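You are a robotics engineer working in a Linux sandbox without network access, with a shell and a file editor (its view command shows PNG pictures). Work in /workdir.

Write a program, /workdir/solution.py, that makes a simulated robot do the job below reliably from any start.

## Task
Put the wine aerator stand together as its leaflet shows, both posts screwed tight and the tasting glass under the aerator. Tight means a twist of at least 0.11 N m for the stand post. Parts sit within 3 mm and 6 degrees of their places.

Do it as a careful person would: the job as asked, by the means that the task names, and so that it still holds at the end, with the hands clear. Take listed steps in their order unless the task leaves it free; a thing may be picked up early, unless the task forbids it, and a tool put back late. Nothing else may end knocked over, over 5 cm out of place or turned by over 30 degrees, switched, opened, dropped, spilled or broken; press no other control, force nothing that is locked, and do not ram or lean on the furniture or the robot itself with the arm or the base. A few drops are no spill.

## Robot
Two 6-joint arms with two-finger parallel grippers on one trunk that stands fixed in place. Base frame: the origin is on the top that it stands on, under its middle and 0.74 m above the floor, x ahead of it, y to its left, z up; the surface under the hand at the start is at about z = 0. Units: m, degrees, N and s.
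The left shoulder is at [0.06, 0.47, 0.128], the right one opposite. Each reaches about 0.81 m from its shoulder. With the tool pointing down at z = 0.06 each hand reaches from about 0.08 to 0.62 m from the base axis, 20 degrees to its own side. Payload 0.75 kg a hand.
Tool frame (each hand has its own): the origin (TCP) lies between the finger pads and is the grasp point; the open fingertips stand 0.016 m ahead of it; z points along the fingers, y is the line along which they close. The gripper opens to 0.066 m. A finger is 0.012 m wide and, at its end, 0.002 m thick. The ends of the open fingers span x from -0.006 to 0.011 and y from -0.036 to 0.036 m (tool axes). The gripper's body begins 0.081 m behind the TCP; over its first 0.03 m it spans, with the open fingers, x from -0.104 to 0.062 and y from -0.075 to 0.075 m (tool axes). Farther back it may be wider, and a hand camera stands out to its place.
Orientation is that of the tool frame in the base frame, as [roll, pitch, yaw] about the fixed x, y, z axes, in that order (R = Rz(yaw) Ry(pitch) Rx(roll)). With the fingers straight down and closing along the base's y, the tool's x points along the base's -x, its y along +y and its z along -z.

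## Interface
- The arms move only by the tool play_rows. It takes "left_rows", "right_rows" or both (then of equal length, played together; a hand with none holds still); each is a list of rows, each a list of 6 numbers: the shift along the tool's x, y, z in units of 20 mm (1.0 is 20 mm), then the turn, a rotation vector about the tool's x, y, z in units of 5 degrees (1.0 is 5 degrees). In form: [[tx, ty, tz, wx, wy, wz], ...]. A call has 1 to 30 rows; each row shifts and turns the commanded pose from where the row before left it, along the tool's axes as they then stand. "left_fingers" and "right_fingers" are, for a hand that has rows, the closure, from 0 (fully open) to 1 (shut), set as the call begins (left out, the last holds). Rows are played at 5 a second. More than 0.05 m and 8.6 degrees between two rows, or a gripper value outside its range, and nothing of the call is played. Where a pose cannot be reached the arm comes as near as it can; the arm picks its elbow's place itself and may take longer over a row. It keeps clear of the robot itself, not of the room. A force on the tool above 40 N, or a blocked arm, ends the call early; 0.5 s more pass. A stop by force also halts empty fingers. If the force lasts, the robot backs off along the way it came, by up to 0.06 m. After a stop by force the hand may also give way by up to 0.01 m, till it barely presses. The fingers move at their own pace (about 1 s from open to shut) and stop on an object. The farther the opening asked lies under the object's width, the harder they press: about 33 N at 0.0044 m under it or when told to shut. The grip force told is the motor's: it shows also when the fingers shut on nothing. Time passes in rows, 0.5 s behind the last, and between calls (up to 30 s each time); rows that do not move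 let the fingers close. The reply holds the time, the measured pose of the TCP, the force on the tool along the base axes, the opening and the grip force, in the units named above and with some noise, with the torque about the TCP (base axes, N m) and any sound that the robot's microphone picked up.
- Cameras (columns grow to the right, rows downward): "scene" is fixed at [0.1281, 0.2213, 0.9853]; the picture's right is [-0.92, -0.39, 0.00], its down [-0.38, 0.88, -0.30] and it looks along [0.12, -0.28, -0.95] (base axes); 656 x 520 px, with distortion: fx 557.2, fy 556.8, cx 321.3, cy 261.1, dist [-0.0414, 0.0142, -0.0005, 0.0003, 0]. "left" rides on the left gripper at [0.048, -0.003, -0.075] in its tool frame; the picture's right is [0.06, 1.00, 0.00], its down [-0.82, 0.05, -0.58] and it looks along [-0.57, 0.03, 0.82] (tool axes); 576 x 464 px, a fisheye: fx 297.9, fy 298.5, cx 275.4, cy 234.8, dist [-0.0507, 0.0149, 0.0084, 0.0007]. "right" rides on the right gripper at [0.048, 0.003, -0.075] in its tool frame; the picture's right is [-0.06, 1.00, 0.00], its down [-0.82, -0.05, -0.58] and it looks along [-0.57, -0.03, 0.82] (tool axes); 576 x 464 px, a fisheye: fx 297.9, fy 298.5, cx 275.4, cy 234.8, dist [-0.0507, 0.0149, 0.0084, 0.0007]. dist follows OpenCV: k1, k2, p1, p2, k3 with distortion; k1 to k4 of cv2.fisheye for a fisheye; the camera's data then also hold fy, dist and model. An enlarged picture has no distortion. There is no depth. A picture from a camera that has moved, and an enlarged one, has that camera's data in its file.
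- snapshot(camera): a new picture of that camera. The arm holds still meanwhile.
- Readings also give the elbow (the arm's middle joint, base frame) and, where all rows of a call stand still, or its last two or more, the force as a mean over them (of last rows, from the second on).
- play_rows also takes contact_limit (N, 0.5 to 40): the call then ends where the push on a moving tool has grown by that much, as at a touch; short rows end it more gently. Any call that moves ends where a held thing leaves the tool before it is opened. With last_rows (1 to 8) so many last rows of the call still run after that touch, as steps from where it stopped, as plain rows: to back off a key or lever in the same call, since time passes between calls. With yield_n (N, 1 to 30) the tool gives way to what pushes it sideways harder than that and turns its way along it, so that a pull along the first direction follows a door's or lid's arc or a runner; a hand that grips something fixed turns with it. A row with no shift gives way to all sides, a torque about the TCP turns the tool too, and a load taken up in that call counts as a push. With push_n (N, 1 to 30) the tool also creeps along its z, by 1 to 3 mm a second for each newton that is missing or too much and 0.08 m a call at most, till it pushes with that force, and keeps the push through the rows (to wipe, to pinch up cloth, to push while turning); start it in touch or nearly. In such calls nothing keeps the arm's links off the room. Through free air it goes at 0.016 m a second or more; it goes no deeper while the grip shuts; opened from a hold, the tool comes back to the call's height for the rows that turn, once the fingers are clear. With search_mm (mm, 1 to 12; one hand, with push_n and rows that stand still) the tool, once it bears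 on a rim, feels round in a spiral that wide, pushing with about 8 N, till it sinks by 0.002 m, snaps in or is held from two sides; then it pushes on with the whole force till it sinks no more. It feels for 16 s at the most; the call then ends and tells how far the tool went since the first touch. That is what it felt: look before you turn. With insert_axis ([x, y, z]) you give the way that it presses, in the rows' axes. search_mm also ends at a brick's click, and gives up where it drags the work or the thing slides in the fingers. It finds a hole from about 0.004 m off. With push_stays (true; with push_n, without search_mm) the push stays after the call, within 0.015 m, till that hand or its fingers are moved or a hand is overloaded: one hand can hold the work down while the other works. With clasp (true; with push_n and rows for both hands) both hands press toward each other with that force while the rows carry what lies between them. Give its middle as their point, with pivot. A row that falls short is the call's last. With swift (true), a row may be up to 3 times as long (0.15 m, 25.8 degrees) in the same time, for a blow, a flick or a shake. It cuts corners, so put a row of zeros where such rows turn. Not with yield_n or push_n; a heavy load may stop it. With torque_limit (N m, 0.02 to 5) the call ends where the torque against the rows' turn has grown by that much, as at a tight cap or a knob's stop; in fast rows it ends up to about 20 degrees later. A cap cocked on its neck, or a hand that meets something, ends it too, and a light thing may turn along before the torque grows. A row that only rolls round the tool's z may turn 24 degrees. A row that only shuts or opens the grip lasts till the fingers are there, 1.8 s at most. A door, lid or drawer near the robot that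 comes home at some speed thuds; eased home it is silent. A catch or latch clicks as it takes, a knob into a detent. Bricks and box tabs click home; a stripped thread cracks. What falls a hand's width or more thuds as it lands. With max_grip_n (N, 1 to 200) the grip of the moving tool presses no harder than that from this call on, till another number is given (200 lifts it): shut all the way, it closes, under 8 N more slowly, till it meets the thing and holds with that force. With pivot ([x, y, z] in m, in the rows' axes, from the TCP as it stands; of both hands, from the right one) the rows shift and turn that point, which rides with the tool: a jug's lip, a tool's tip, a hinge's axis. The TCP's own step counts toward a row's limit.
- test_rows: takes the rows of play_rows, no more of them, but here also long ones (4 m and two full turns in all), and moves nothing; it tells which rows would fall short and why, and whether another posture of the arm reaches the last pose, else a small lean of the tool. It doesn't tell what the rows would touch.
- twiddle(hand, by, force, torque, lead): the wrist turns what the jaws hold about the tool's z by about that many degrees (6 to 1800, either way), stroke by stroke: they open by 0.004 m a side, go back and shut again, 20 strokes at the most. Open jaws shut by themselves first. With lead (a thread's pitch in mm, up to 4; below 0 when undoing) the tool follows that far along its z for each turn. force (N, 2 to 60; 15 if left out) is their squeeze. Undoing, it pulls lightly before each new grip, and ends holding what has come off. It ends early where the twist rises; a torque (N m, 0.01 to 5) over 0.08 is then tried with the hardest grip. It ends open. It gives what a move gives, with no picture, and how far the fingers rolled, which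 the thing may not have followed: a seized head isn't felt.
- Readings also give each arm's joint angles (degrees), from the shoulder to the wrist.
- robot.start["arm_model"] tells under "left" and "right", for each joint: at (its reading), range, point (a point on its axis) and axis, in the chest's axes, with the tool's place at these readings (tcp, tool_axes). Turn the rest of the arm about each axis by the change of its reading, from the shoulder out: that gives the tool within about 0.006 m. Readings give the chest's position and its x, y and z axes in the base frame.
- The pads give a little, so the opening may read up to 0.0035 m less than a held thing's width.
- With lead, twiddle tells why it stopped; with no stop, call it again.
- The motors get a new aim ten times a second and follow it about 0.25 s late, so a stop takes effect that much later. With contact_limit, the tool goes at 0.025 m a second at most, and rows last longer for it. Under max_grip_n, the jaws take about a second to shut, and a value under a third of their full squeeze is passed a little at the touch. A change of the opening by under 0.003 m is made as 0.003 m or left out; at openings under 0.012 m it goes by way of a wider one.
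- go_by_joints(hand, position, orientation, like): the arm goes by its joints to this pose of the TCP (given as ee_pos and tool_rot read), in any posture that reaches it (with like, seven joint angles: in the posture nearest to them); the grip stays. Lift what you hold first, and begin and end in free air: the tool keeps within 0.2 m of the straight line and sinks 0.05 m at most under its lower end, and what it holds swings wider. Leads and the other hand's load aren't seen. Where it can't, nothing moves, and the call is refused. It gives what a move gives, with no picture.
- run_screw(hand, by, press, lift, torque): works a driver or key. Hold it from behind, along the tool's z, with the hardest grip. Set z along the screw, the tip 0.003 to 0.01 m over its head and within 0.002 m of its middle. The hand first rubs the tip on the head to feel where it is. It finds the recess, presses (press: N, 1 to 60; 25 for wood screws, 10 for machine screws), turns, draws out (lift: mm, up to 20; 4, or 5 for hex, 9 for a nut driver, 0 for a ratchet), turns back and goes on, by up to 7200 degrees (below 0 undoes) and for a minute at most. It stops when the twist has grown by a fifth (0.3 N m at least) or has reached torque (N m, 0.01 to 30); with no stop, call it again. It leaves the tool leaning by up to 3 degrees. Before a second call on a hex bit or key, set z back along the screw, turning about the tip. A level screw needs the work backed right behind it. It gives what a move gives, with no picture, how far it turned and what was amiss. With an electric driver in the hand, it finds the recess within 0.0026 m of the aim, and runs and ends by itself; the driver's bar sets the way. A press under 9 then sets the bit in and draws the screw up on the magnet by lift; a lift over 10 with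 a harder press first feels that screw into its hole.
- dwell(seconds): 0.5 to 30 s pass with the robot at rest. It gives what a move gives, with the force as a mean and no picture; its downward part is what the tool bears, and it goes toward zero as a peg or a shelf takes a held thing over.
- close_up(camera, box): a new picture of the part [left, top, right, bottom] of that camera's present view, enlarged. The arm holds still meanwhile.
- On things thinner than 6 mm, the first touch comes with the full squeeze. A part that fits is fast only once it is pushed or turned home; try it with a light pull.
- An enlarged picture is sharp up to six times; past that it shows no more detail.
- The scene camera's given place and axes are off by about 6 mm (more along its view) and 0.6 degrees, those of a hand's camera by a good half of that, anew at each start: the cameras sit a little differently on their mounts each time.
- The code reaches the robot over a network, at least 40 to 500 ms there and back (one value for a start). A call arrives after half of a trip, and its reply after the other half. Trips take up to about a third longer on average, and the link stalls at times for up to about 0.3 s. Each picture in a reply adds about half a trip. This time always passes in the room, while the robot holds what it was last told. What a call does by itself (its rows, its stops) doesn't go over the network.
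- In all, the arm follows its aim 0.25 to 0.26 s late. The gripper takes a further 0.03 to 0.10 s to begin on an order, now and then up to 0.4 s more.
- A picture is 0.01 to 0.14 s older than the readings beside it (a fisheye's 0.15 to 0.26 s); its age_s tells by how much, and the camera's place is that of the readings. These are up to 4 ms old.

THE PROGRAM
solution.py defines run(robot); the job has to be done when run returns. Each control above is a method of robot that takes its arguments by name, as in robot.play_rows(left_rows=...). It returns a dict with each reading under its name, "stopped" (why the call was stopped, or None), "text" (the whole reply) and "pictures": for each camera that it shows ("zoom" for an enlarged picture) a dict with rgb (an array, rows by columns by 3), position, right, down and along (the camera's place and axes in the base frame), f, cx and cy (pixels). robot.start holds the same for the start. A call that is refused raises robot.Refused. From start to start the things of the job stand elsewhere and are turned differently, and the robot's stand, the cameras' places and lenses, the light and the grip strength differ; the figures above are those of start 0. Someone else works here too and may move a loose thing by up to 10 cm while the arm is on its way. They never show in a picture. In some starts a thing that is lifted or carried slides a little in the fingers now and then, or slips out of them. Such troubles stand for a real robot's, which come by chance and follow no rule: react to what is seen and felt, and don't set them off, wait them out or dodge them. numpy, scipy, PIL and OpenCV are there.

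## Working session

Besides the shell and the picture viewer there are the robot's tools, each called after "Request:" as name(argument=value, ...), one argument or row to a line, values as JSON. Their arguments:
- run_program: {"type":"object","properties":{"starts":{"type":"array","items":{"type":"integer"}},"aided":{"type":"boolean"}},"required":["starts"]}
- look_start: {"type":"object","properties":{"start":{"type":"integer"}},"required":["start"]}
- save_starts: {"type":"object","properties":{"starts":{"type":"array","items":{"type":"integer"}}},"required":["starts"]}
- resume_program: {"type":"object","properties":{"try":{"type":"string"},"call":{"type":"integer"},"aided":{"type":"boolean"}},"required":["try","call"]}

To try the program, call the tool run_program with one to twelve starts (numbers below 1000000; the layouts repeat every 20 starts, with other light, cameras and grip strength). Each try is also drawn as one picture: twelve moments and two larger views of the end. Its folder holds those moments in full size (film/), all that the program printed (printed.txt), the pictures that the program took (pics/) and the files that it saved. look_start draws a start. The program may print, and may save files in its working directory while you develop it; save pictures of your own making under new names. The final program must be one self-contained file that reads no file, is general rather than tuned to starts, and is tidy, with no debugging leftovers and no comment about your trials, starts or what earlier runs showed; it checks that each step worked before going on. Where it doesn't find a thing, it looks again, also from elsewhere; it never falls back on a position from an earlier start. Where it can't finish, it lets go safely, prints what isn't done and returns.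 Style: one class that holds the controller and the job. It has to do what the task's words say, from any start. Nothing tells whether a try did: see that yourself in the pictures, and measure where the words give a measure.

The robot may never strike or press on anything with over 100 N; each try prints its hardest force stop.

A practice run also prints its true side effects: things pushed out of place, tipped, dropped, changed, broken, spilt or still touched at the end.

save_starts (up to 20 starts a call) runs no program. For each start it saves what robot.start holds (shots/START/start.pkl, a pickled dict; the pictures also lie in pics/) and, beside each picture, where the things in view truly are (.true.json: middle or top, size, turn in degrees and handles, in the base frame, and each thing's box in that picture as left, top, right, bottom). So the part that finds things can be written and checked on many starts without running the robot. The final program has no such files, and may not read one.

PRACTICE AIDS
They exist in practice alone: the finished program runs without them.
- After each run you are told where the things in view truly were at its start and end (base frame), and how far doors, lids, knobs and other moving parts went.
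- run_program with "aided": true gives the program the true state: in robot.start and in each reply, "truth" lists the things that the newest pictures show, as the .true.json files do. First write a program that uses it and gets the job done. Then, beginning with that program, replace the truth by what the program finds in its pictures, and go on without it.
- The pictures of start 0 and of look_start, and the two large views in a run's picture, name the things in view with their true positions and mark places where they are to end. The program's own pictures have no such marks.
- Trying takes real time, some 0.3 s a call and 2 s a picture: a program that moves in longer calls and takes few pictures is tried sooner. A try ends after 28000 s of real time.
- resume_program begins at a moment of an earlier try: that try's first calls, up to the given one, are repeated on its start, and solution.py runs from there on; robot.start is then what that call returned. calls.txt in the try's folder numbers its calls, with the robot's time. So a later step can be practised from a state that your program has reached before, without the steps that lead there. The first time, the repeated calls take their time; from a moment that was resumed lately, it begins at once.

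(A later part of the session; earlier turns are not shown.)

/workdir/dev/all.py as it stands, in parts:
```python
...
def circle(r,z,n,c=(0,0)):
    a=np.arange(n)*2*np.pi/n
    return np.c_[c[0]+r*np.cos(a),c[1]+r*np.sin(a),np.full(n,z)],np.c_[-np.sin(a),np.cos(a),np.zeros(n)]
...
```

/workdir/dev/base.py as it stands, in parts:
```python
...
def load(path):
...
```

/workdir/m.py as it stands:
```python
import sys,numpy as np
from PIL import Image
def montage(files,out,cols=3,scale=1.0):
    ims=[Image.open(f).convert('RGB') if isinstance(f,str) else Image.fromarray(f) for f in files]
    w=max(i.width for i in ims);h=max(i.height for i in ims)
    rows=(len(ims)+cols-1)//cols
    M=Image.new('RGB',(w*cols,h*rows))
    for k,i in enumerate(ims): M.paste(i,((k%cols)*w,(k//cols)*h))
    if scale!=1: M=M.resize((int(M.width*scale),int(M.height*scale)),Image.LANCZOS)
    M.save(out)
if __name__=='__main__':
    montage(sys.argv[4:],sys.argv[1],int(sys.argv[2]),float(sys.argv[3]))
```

View /workdir/v/a.png

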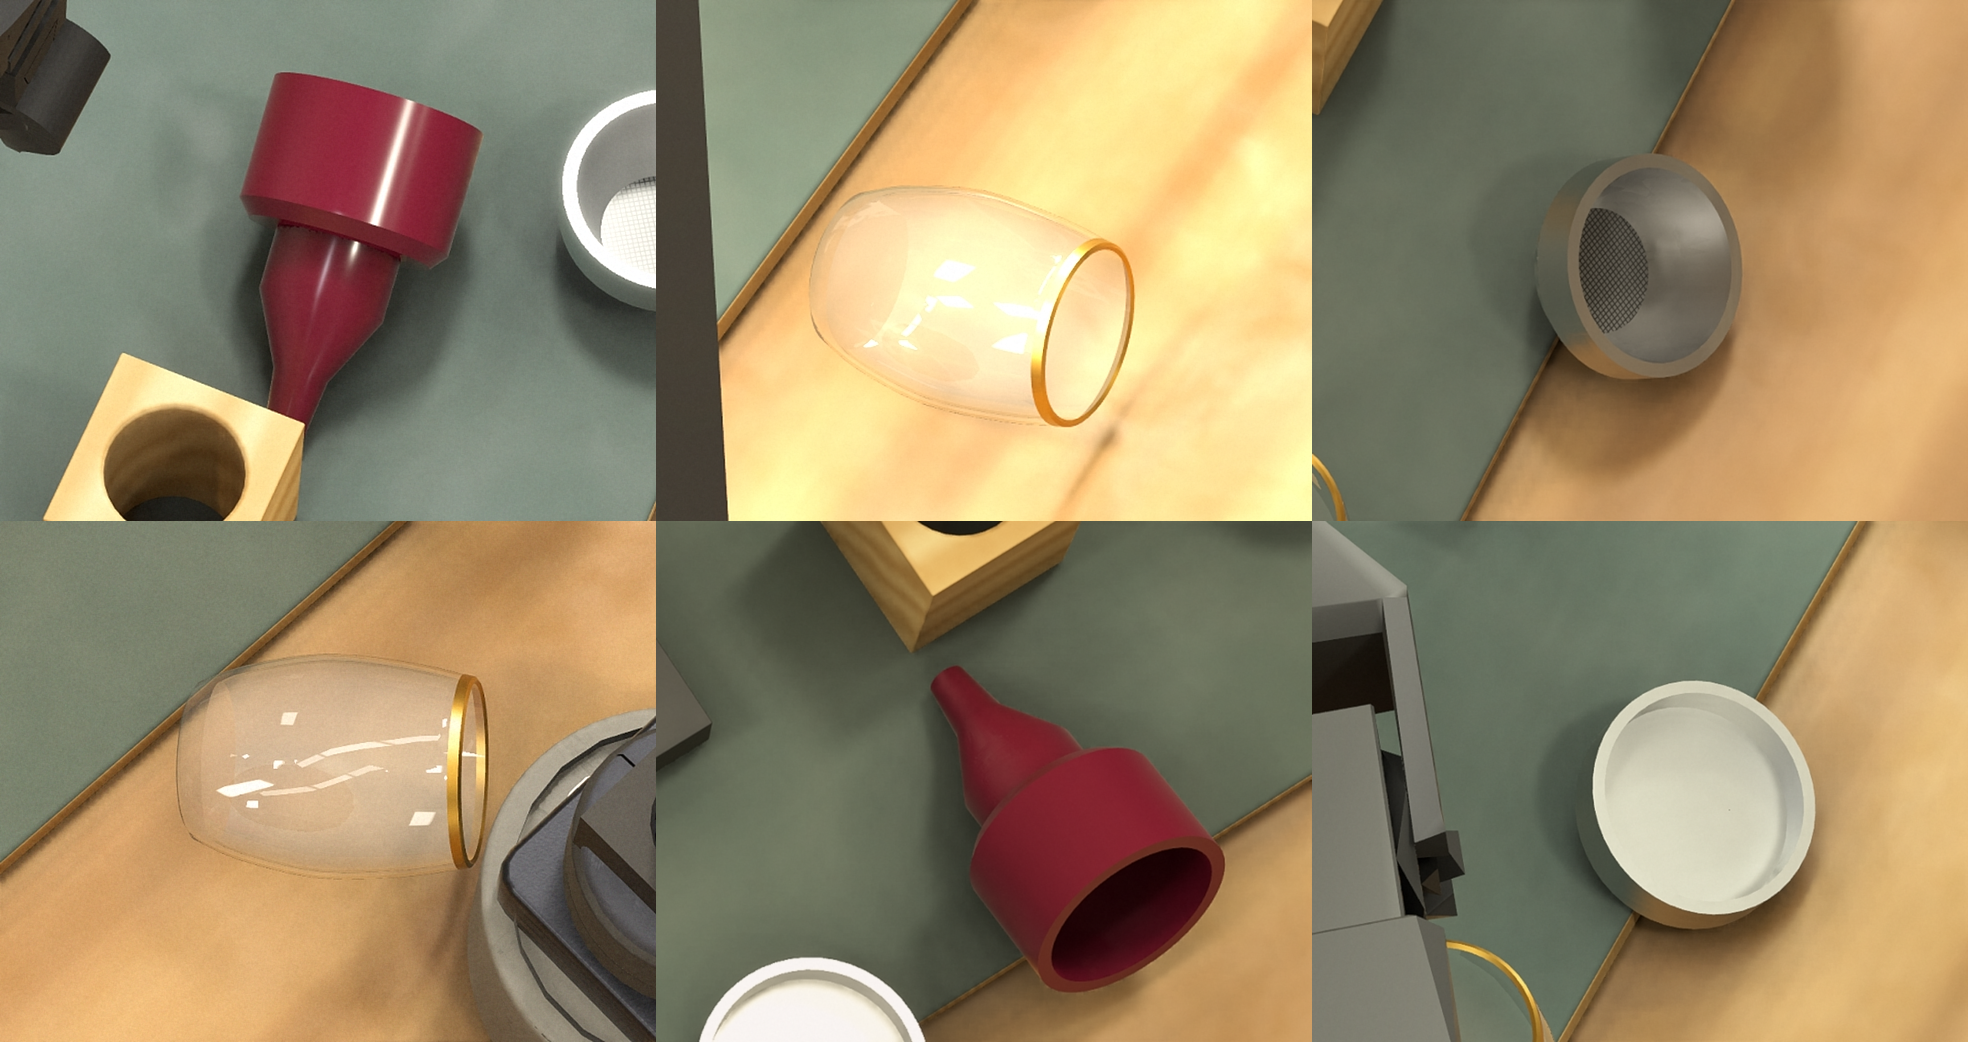

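```bash
cd /workdir; mkdir -p src; cat > src/10_geometry.py <<'E'

# ---------------------------------------------------------------- rigid frames

def frame(position=(0, 0, 0), rotvec=(0, 0, 0)):
    pose = np.eye(4)
    pose[:3, :3] = cv2.Rodrigues(np.array(rotvec, float))[0]
    pose[:3, 3] = position
    return pose


def inverse(pose):
    out = np.eye(4)
    out[:3, :3] = pose[:3, :3].T
    out[:3, 3] = -pose[:3, :3].T @ pose[:3, 3]
    return out


def apply(pose, points):
    return np.asarray(points, float) @ pose[:3, :3].T + pose[:3, 3]


def unit(vectors):
    return vectors / (np.linalg.norm(vectors, axis=-1, keepdims=True) + 1e-12)


def rotation_vector(matrix):
    return Rotation.from_matrix(matrix).as_rotvec()


def difference(goal, pose):
    """Shift and turn, along the outer axes, that take pose to goal."""
    return np.r_[goal[:3, 3] - pose[:3, 3], rotation_vector(goal[:3, :3] @ pose[:3, :3].T)]


def displaced(pose, step, pivot=None):
    """The pose turned by step[3:] about a pivot (its own origin if none) and shifted by step[:3]."""
    pivot = pose[:3, 3] if pivot is None else pivot
    return frame(pivot + step[:3], step[3:]) @ frame(-pivot) @ pose


def raised(pose, height):
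    return frame((0, 0, height)) @ pose


def spun(angle):
    return frame(rotvec=(0, 0, angle))


def between(start, goal, count):
    step = difference(goal, start)
    return [displaced(start, step * (k + 1) / count) for k in range(count)]


def tool_pose(position, heading=0.0, lean=0.0):
    """Fingers down, then pointing out towards the heading by the lean (both in degrees)."""
    turn = spun(np.radians(heading)) @ frame(rotvec=(0, np.pi - np.radians(lean), 0))
    return frame(position) @ turn


def tilt_of(pose):
    return np.degrees(np.arccos(np.clip(pose[2, 2], -1, 1)))


def spread(across, up, tilt, turn):
    """Uncertainty of a pose (metres and degrees), one column for each way in which it may be off."""
    return np.diag([across, across, up, *np.radians([tilt, tilt, turn])])


# ---------------------------------------------------------------- cameras

def make_view(picture):
    pose = frame(picture["position"])
    axes = np.column_stack([picture[key] for key in ("right", "down", "along")])
    pose[:3, :3] = Rotation.from_matrix(axes).as_matrix()
    rgb = np.asarray(picture["rgb"], np.float32)
    view = SimpleNamespace(
        rgb=rgb, pose=pose, fisheye=picture.get("model") == "fisheye",
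        focal=np.array([picture["f"], picture.get("fy", picture["f"])]),
        centre=np.array([picture["cx"], picture["cy"]]),
        dist=np.array(picture.get("dist", np.zeros(5)), float),
        usable=np.zeros(rgb.shape[:2], np.float32))
    view.usable[3:-3, 3:-3] = 1
    if view.fisheye:
        rows, columns = np.indices(view.usable.shape)
        view.usable *= np.hypot(columns - view.centre[0], rows - view.centre[1]) < IMAGE_CIRCLE * view.focal[0]
    return view


def project(view, points):
    local = (points - view.pose[:3, 3]) @ view.pose[:3, :3]
    k = view.dist
    if view.fisheye:
        radius = np.hypot(local[..., 0], local[..., 1]) + 1e-12
        angle = np.arctan2(radius, local[..., 2])
        a2 = np.minimum(angle ** 2, 2.0)
        gain = angle * (1 + a2 * (k[0] + a2 * (k[1] + a2 * (k[2] + a2 * k[3])))) / radius
        return local[..., :2] * gain[..., None] * view.focal + view.centre
    x, y = np.moveaxis(local[..., :2] / np.maximum(local[..., 2:], 1e-3), -1, 0)
    r2 = np.minimum(x * x + y * y, 1.5)
    gain = 1 + r2 * (k[0] + r2 * (k[1] + r2 * k[4]))
    bent = [x * gain + 2 * k[2] * x * y + k[3] * (r2 + 2 * x * x),
            y * gain + 2 * k[3] * x * y + k[2] * (r2 + 2 * y * y)]
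    return np.stack(bent, -1) * view.focal + view.centre


def sample(image, pixels):
    """Values of an image at sub-pixel places; zero outside it."""
    flat = pixels.reshape(-1, 2).astype(np.float32)
    grid = np.pad(flat, ((0, 1024 - len(flat) % 1024), (0, 0))).reshape(-1, 1024, 2)
    values = cv2.remap(image, np.clip(grid, -1e4, 1e4), None, cv2.INTER_LINEAR)
    return values.reshape(-1, *image.shape[2:])[:len(flat)].reshape(pixels.shape[:-1] + image.shape[2:])
E
cat > src/30_edges.py <<'E'

# ---------------------------------------------------------------- fitting outlines to pictures

def trace(view, outline, pose, pivot):
    """Pixels, image normals and motion Jacobian of the outline points that the view can show."""
    points = apply(pose, outline[:, 0])
    pixels = project(view, points)
    shown = sample(view.usable, pixels) > 0.99
    outline, points, pixels = outline[shown], points[shown], pixels[shown]
    slope = np.stack([project(view, points + 1e-5 * axis) - pixels for axis in np.eye(3)], -1) / 1e-5
    along = unit(np.einsum("nij,nj->ni", slope, outline[:, 1] @ pose[:3, :3].T))
    normals = along[:, ::-1] * [1, -1]
    push = np.einsum("ni,nij->nj", normals, slope)
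    side = np.where(np.sum(push * (outline[:, 2] @ pose[:3, :3].T), 1) < 0, -1, 1)[:, None]
    normals, push = normals * side, push * side
    return outline, pixels, normals, np.hstack([push, np.cross(points - pivot, push)])


def find_edges(view, pixels, normals, tones, reach):
    """Offsets (pixels) and strengths (0 to 1) of the clearest edges along each normal.

    A tone is the colour change expected outwards across the edge; without one any change counts.
    """
    steps = np.arange(-reach - 1.5, reach + 1.51, 0.5)
    line = pixels[:, None] + normals[:, None] * steps[:, None]
    along = (normals[:, ::-1] * [1, -1])[:, None]
    profile = sum(sample(view.rgb, line + along * k) for k in (-1.5, -0.5, 0.5, 1.5)) / 4
    change = (profile[:, 4:] - profile[:, :-4] + 2 * (profile[:, 3:-1] - profile[:, 1:-3])) / 2
    level = (profile[:, 4:] + profile[:, :-4]) / 2 + 25
    toned = np.einsum("nmc,nc->nm", change / level, tones)
    size = np.linalg.norm(change, axis=2) / np.sqrt(3)
    contrast = np.where(tones.any(1)[:, None], toned, size / level.mean(2))
    before, here, after = size[:, :-2], size[:, 1:-1], size[:, 2:]
    peak = (here > before) & (here >= after) & (sample(view.usable, line[:, 3:-3]) > 0.5)
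    strength = np.clip((contrast[:, 1:-1] - 0.03) / (np.abs(contrast[:, 1:-1]) + 0.06), 0, 1) * peak
    offset = steps[3:-3] + 0.25 * (before - after) / np.minimum(before - 2 * here + after, -1e-6) * peak
    best = np.argsort(-strength, axis=1)[:, :3 + int(reach) // 2]
    return np.take_along_axis(offset, best, 1), np.take_along_axis(strength, best, 1)


def best_sample(offsets, strengths, jacobian, rng):
    """Annealed random search for the step (in standard deviations) that lays most points on edges."""
    reach = np.abs(offsets).max() + 4
    grid = np.arange(-reach, reach, 0.25)
    index = np.arange(len(offsets))
    scale = np.sqrt(np.mean(np.sum(jacobian ** 2, 1)))
    seeds, width = np.zeros((1, jacobian.shape[1])), 1.25
    while True:
        blur = max(0.7, 0.35 * width * scale)
        table = np.max(strengths[..., None] * np.exp(-0.5 * ((grid - offsets[..., None]) / blur) ** 2), 1)
        steps = seeds[rng.integers(len(seeds), size=1200)] + width * rng.normal(size=(1200, seeds.shape[1]))
        steps[:len(seeds)] = seeds
        cells = np.clip((steps @ jacobian.T + reach) * 4 + 0.5, 0, len(grid) - 1).astype(int)
        score = table[index, cells].mean(1) - 0.002 * np.sum(steps ** 2, 1)
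        seeds = steps[np.argsort(-score)[:24]]
        if width * scale < 1.2:
            return seeds[0]
        width *= 0.55


def fit(views, outline_of, start, doubt, pivot=None):
    """Fit a pose to the edges in the views; outline_of(view, pose) gives the points to look for.

    Returns the pose, its information matrix, the share of the points that lie on edges and their number.
    """
    pivot = start[:3, 3] if pivot is None else pivot
    rng = np.random.default_rng(0)
    total = np.zeros(doubt.shape[1])
    result = SimpleNamespace(pose=start, information=np.zeros((6, 6)), score=0.0, count=0)
    for narrowing in (1.0, 0.25, 0.0, 0.0):
        found = []
        for view in views:
            outline = outline_of(view, result.pose)
            if len(outline):
                found.append((view, *trace(view, outline, result.pose, pivot + doubt[:3] @ total)))
        found = [item for item in found if len(item[1])]
        if sum(len(item[1]) for item in found) < 12:
            return SimpleNamespace(pose=start, information=np.zeros((6, 6)), score=0.0, count=0)
        motion = np.vstack([item[4] for item in found])
        jacobian = motion @ doubt
        reach = np.clip(3 * narrowing * np.percentile(np.linalg.norm(jacobian, axis=1), 90), 3, 60)
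        edges = [find_edges(view, pixels, normals, outline[:, 3], reach)
                 for view, outline, pixels, normals, _ in found]
        offsets, strengths = (np.vstack(column) for column in zip(*edges))
        step = np.zeros(len(total))
        if narrowing:
            step = narrowing * best_sample(offsets, strengths, narrowing * jacobian, rng)
        for width in (1.5, 1.0, 1.0, 0.7, 0.7, 0.7):
            gaps = offsets - (jacobian @ step)[:, None]
            weights = strengths * np.exp(-0.5 * (gaps / width) ** 2)
            pick = np.arange(len(gaps)), np.argmax(weights, 1)
            weight = weights[pick] / EDGE_NOISE ** 2
            normal = jacobian.T @ (jacobian * weight[:, None]) + np.eye(len(step))
            step += np.linalg.solve(normal, jacobian.T @ (weight * gaps[pick]) - total - step)
        total += step
        result = SimpleNamespace(
            pose=displaced(start, doubt @ total, pivot), information=motion.T @ (motion * weight[:, None]),
            score=float(weights[pick].mean()), count=len(gaps))
    return result
E
cat > dev/dims.py <<'E'
import sys; sys.path.insert(0,'/workdir/dev'); sys.path.insert(0,'/workdir')
from types import SimpleNamespace
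import numpy as np, cv2, json
from scipy.spatial.transform import Rotation
from base import load
from vis import View, draw
from m import montage
IMAGE_CIRCLE=1.0;EDGE_NOISE=1.0
exec(open('src/10_geometry.py').read());exec(open('src/30_edges.py').read())
np.set_printoptions(precision=1,suppress=True,linewidth=170)
L=load('runs/008_start0/log.pkl')
def pic(f):
    p=json.load(open(f+'.json'));p['rgb']=cv2.imread(f+'.png')[...,::-1].copy();return p
# plane views of the start-6 zooms: scale of 5 px per mm
def ortho(f,z,c,hx,hy,s=4000):
    v=make_view(pic(f));X,Y=np.meshgrid(np.arange(-hx,hx,1/s),np.arange(-hy,hy,1/s),indexing='ij')
    return sample(v.rgb,project(v,np.stack([c[0]-X,c[1]-Y,np.full_like(X,z)],-1))).astype(np.uint8)
def grid(im):
    for k in range(0,im.shape[1],40): cv2.line(im,(k,0),(k,6+6*(k%200==0)),(255,0,0))
    for k in range(0,im.shape[0],40): cv2.line(im,(0,k),(6+6*(k%200==0),k),(255,0,0))
    return im
def side(f,c,hw,z0,z1,s=4000):
    v=make_view(pic(f));r=v.pose[:3,0];Z,U=np.meshgrid(np.arange(z1,z0,-1/s),np.arange(-hw,hw,1/s),indexing='ij')
    return sample(v.rgb,project(v,np.stack([c[0]+U*r[0],c[1]+U*r[1],Z],-1))).astype(np.uint8)
if __name__=='__main__':
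    d='runs/003_start6/pics/'
    ims=[ortho(d+'006_zoom',.024,(.324,-.05),.08,.11),ortho(d+'008_zoom',.032,(.429,-.28),.08,.11),side(d+'007_zoom',(.414,.16),.11,-.01,.18),side(d+'009_zoom',(.196,-.34),.11,-.01,.15)]
    montage([grid(i) for i in ims],'v/a.png',2)
E
python3 dev/dims.py
```

```text
(no output)
```

View /workdir/v/a.png

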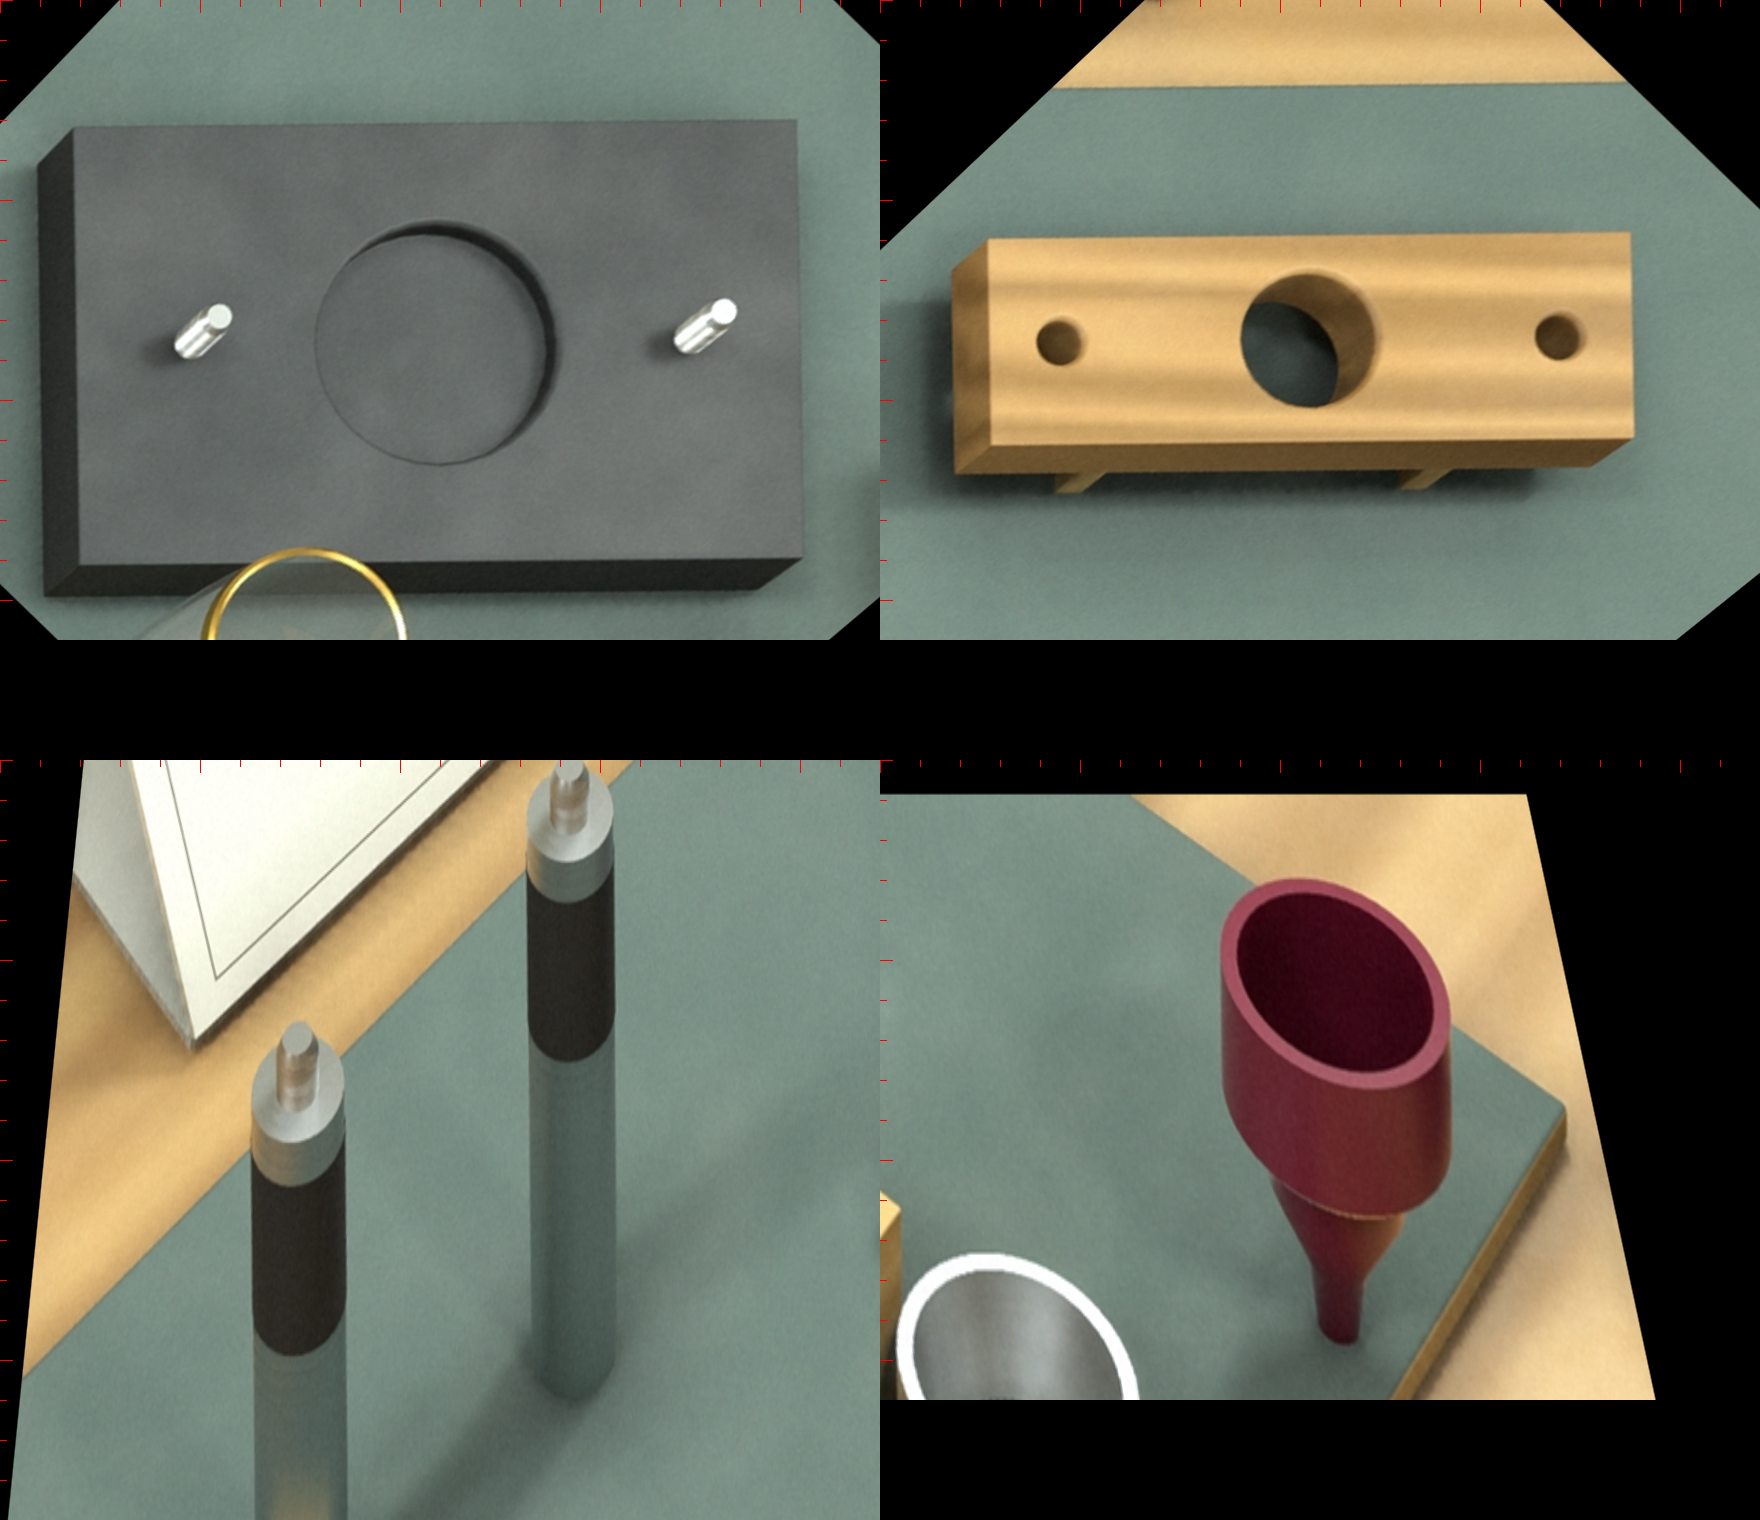

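```bash
cd /workdir; cat > src/20_shapes.py <<'E'

# ---------------------------------------------------------------- shapes (origin in the middle of the foot)

def outline_rows(points, along, outward, tone=ANY):
    """Outline points, each with its tangent, its outward direction and the colour change across it."""
    return np.stack(np.broadcast_arrays(points, along, outward, np.array(tone)), 1).astype(float)


def ring(radius, z, tone=ANY, y=0.0):
    count = int(np.clip(radius / 0.0004, 16, 64))
    angle = np.arange(count) * 2 * np.pi / count
    radial = np.column_stack([np.cos(angle), np.sin(angle), np.zeros(count)])
    return outline_rows(radial * radius + [0, y, z], radial[:, [1, 0, 2]] * [-1, 1, 0], radial, tone)


def segment(start, end, outward, tone=ANY, step=0.003):
    start, end = np.array(start, float), np.array(end, float)
    count = max(2, int(np.linalg.norm(end - start) / step))
    points = start + np.outer((np.arange(count) + 0.5) / count, end - start)
    return outline_rows(points, unit(end - start), np.array(outward), tone)


def lathe(outside, inside, rings, tones=ANY, bead=None):
    """A turned part from its (radius, height) profile in mm: up the outside, then down the inside."""
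    polygon = np.array([(0, 0), *outside, *inside, (0, (inside or outside)[-1][1])])
    section = np.zeros((640, 160), np.uint8)
    cv2.fillPoly(section, [np.round(polygon * 4 + 8).astype(np.int32)], 1)
    section[:, :9] = section[:, 9:10]
    profile = np.array(outside) / 1000
    radius, height = profile.max(0)
    circles = [ring(r / 1000, z / 1000, *tone) for r, z, *tone in rings]
    return SimpleNamespace(
        round=True, profile=profile, radius=radius, height=height, bead=bead,
        reach=np.hypot(radius, height / 2), tones=np.broadcast_to(tones, (len(profile) - 1, 3)),
        section=cv2.erode(section, np.ones((5, 5), np.uint8)), rings=np.vstack([np.zeros((0, 4, 3)), *circles]))


def slab(width, length, height, holes=(), tones=(ANY, ANY, ANY), step=0.003):
    """A plate in mm with holes (y, radius, depth). Tones: top against the ground, top against side, foot."""
    half = np.array([width, length]) / 2000
    return SimpleNamespace(round=False, half=half, height=height / 1000, holes=np.reshape(holes, (-1, 3)) / 1000,
                           reach=np.hypot(np.hypot(*half), height / 2000), tones=tones, step=step)


def lathe_outline(shape, eye):
    rows = [shape.rings]
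    distance, bearing = np.hypot(eye[0], eye[1]) + 1e-9, np.arctan2(eye[1], eye[0])
    for (r0, z0), (r1, z1), tone in zip(shape.profile, shape.profile[1:], shape.tones):
        cosine = (r0 + (r1 - r0) * (eye[2] - z0) / max(z1 - z0, 1e-9)) / distance
        if z1 - z0 > 0.0035 and abs(cosine) < 0.97:
            for angle in bearing + np.arccos(cosine) * np.array([-1, 1]):
                c, s = np.cos(angle), np.sin(angle)
                rows.append(segment((r0 * c, r0 * s, z0), (r1 * c, r1 * s, z1), (c, s, 0), tone, 0.002))
    if shape.bead:
        radius, z, thickness = np.array(shape.bead) / 1000
        points, along = ring(radius, z)[:, :2].transpose(1, 0, 2)
        across = unit(np.cross(along, points - eye))
        rows += [outline_rows(points + side * thickness * across, along, side * across, OFF_GOLD) for side in (-1, 1)]
    return np.vstack(rows)


def slab_outline(shape, eye):
    top = np.array([0, 0, shape.height])
    rows = [ring(radius, shape.height, ANY, y) for y, radius, _ in shape.holes]
    for outward in np.array([[1, 0, 0], [0, 1, 0], [-1, 0, 0], [0, -1, 0]]):
        middle = outward * np.r_[shape.half, 0]
        wing = np.abs(outward[[1, 0, 2]]) * np.r_[shape.half, 0]
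        edge = segment(middle - wing + top, middle + wing + top, outward, shape.tones[0], shape.step)
        facing = unit(eye - edge[:, 0]) @ outward
        rows.append(edge[facing < 0])
        crease, foot = edge[facing > 0.1], edge[facing > 0.1]
        crease[:, 3], foot[:, 3] = shape.tones[1:]
        foot[:, 0] -= top
        rows += [crease, foot] if shape.height > 0.011 else [crease]
    return np.vstack(rows)


def is_solid(shape, points):
    if shape.round:
        cells = np.stack([np.hypot(points[..., 0], points[..., 1]), points[..., 2]], -1) * 4000 + 8
        return sample(shape.section, cells) > 0
    inside = np.all(np.abs(points[..., :2]) < shape.half - 0.0005, -1)
    inside &= np.abs(points[..., 2] - shape.height / 2) < shape.height / 2 - 0.0005
    for y, radius, depth in shape.holes:
        inside &= (np.hypot(points[..., 0], points[..., 1] - y) > radius) | (points[..., 2] < shape.height - depth)
    return inside


def moved_outline(pose, outline):
    out = outline.copy()
    out[:, :3] = outline[:, :3] @ pose[:3, :3].T
    out[:, 0] += pose[:3, 3]
    return out


def is_hidden(points, eye, bodies):
    """Which of the points the bodies, given as (shape, pose), hide from the eye."""
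    hidden = np.zeros(len(points), bool)
    for shape, pose in bodies:
        if shape.round and shape.bead:
            continue
        local, start = apply(inverse(pose), points), apply(inverse(pose), eye)
        rays, middle = unit(start - local), np.array([0, 0, shape.height / 2])
        nearest = np.sum((middle - local) * rays, 1)
        miss = np.linalg.norm(local + rays * nearest[:, None] - middle, axis=1)
        near = (miss < shape.reach) & (nearest > -shape.reach)
        if near.any():
            first = np.maximum(nearest[near] - shape.reach, 0.001)
            last = np.minimum(nearest[near] + shape.reach, np.linalg.norm(start - local[near], axis=1))
            probes = local[near, None] + rays[near, None] * np.linspace(first, last, 48).T[..., None]
            hidden[near] |= is_solid(shape, probes).any(1)
    return hidden


def outliner(members, others=()):
    """For fit(): the visible outline of a rigid group of (shape, place in the group) among other bodies."""
    def outline_of(view, pose):
        eye = apply(inverse(pose), view.pose[:3, 3])
        rows = np.vstack([
            moved_outline(place, (lathe_outline if shape.round else slab_outline)(shape, apply(inverse(place), eye)))
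            for shape, place in members])
        bodies = [*members, *((shape, inverse(pose) @ place) for shape, place in others)]
        return rows[~is_hidden(rows[:, 0], eye, bodies)]
    return outline_of


SHAPES = {
    "board": slab(330, 770, 10, tones=(OFF_MAT,) * 3, step=0.01),
    "block": slab(48, 48, 52, [(0, 17, 52)]),
    "base": slab(110, 180, 16, [(0, 30.3, 4)], (ANY, DARKER, LIGHTER)),
    "bridge": slab(52, 160, 12, [(0, 17.2, 12), (-62.5, 6.2, 12), (62.5, 6.2, 12)]),
    "stud": lathe([(4, 0), (4, 10.5), (3, 12)], [], [], DARKER),
    "post": lathe([(11, 0), (11, 85), (11.1, 85), (11.1, 125), (11, 125), (11, 135), (4.8, 135), (4.8, 144), (3.5, 147)],
                  [], [(11, 0), (11.1, 85), (11.1, 125), (11, 135), (3.5, 147)]),
    "dish": lathe([(29, 0), (29, 16)], [(25.5, 16), (25.5, 4)], [(29, 0), (29, 16), (25.5, 16), (25.5, 4)]),
    "glass": lathe([(19, 0), (23.5, 6), (27, 18), (28, 32), (27, 50), (23.5, 69), (23.5, 72)], [], [],
                   bead=(22.7, 70.5, 1.4)),
    "aerator": lathe([(4.5, 0), (7, 16), (16, 34), (16, 50), (24, 50), (27, 53), (27, 85)], [(23, 85), (23, 60)],
                     [(4.5, 0, OFF_RED), (27, 53), (27, 85), (23, 85, LIGHTER)], OFF_RED),
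    "strainer": lathe([(19, 0), (21.5, 14), (28, 14), (28, 26)], [(24, 26), (17, 4)],
                      [(28, 14), (28, 26), (24, 26), (17, 4)]),
}
E
cat > src/00_head.py <<'E'
"""Puts the wine aerator stand together: posts, drip dish, glass, bridge, aerator, strainer."""

from types import SimpleNamespace

import cv2
import numpy as np
from scipy.spatial.transform import Rotation

IMAGE_CIRCLE = 1.0
EDGE_NOISE = 1.5

ANY = (0, 0, 0)
LIGHTER = (1 / 3, 1 / 3, 1 / 3)
DARKER = (-1 / 3, -1 / 3, -1 / 3)
OFF_MAT = (2, -2, 0)
OFF_RED = (-0.7, 0.7, 0)
OFF_GOLD = (-0.7, 0, 0.7)

E
cat > dev/lib.py <<'E'
import sys,glob; sys.path.insert(0,'/workdir/dev'); sys.path.insert(0,'/workdir')
import json,pickle,time
from base import load
from m import montage
exec(compile(''.join(open(f).read() for f in sorted(glob.glob('/workdir/src/*.py'))),'/workdir/dev/_cat.py','exec'))
open('/workdir/dev/_cat.py','w').write(''.join(open(f).read() for f in sorted(glob.glob('/workdir/src/*.py'))))
np.set_printoptions(precision=2,suppress=True,linewidth=170)
def pic(f):
    p=json.load(open(f+'.json'));p['rgb']=cv2.imread(f+'.png')[...,::-1].copy();return p
def overlay(v,items,sc=1,crop=None):
    im=cv2.resize(v.rgb.astype(np.uint8),None,fx=sc,fy=sc,interpolation=cv2.INTER_CUBIC);allp=[]
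    for of,T in items:
        o=of(v,T)
        if not len(o): continue
        o,p,n,_=trace(v,o,T,T[:3,3])
        if not len(o): continue
        off,st=find_edges(v,p,n,o[:,3],3);w=(st*np.exp(-.5*(off/.7)**2)).max(1);allp.append(p)
        for q,ww in zip(p,w): cv2.circle(im,tuple(int(x) for x in np.round(((q+.5)*sc-.5)*16)),16,(0,255,0) if ww>.2 else (0,60,255),-1,cv2.LINE_AA,4)
    if crop and allp:
        c=((np.vstack(allp).min(0)+np.vstack(allp).max(0))/2*sc).astype(int);x=np.clip(c[0]-crop//2,0,max(0,im.shape[1]-crop));y=np.clip(c[1]-crop//2,0,max(0,im.shape[0]-crop))
        im=im[y:y+crop,x:x+crop]
    return im
def lying(c,tilt,az,h):
    T=spun(np.radians(az))@frame(rotvec=(0,np.radians(tilt),0));T[:3,3]=np.array(c)-T[:3,2]*h/2;return T
E
cat > dev/dims2.py <<'E'
from lib import *
d='runs/003_start6/pics/'
C=[('aerator','runs/008_start0/pics/001_zoom',(.275,-.249,.03),68,-95),('aerator','runs/008_start17/pics/001_zoom',(.209,-.148,.03),68,180),
('glass','runs/008_start1/pics/001_zoom',(.12,.227,.028),78,-125),('glass','runs/008_start16/pics/001_zoom',(.087,.035,.027),78,-130),('glass',d+'010_zoom',(.22,.02,.046),0,0),
('strainer','runs/008_start11/pics/001_zoom',(.171,-.14,.021),37,180),('strainer',d+'009_zoom',(.234,-.251,.023),0,0),('dish','runs/008_start8/pics/001_zoom',(.177,.141,.018),22,180),('dish',d+'009_zoom',(.216,-.126,.018),0,0)]
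ims=[];out=[]
for n,f,c,t,az in C:
    v=make_view(pic(f));S=SHAPES[n];of=outliner([(S,np.eye(4))]);best=None
    r=v.pose[:3,:2]
    for da in ((-20,-10,0,10,20) if t>45 else (0,)):
        T=lying(c,t,az+da,S.height);D=np.zeros((6,5));D[:3,:2]=r*.006;D[3:,2:]=np.eye(3)*(.05 if t else .003)
        R=fit([v],of,T,D,np.array(c));R=fit([v],of,R.pose,D*.3,np.array(c))
        if best is None or R.score>best.score:best=R
    print(n,round(best.score,2),tilt_of(best.pose).round(1),np.degrees(np.arctan2(best.pose[1,2],best.pose[0,2])).round())
    ims.append(overlay(v,[(of,best.pose)],1.5,620));out.append((n,f,best.pose))
pickle.dump(out,open('dev/dims.pkl','wb'))
montage(ims,'v/a.png',3)
E
python3 dev/dims2.py
```

```text
aerator 0.36 68.4 -84.0
aerator 0.54 67.5 178.0
glass 0.08 82.6 -144.0
glass 0.33 78.2 -139.0
glass 0.22 0.0 -175.0
strainer 0.32 37.1 -179.0
strainer 0.55 0.2 115.0
dish 0.31 20.9 174.0
dish 0.4 0.1 155.0
```

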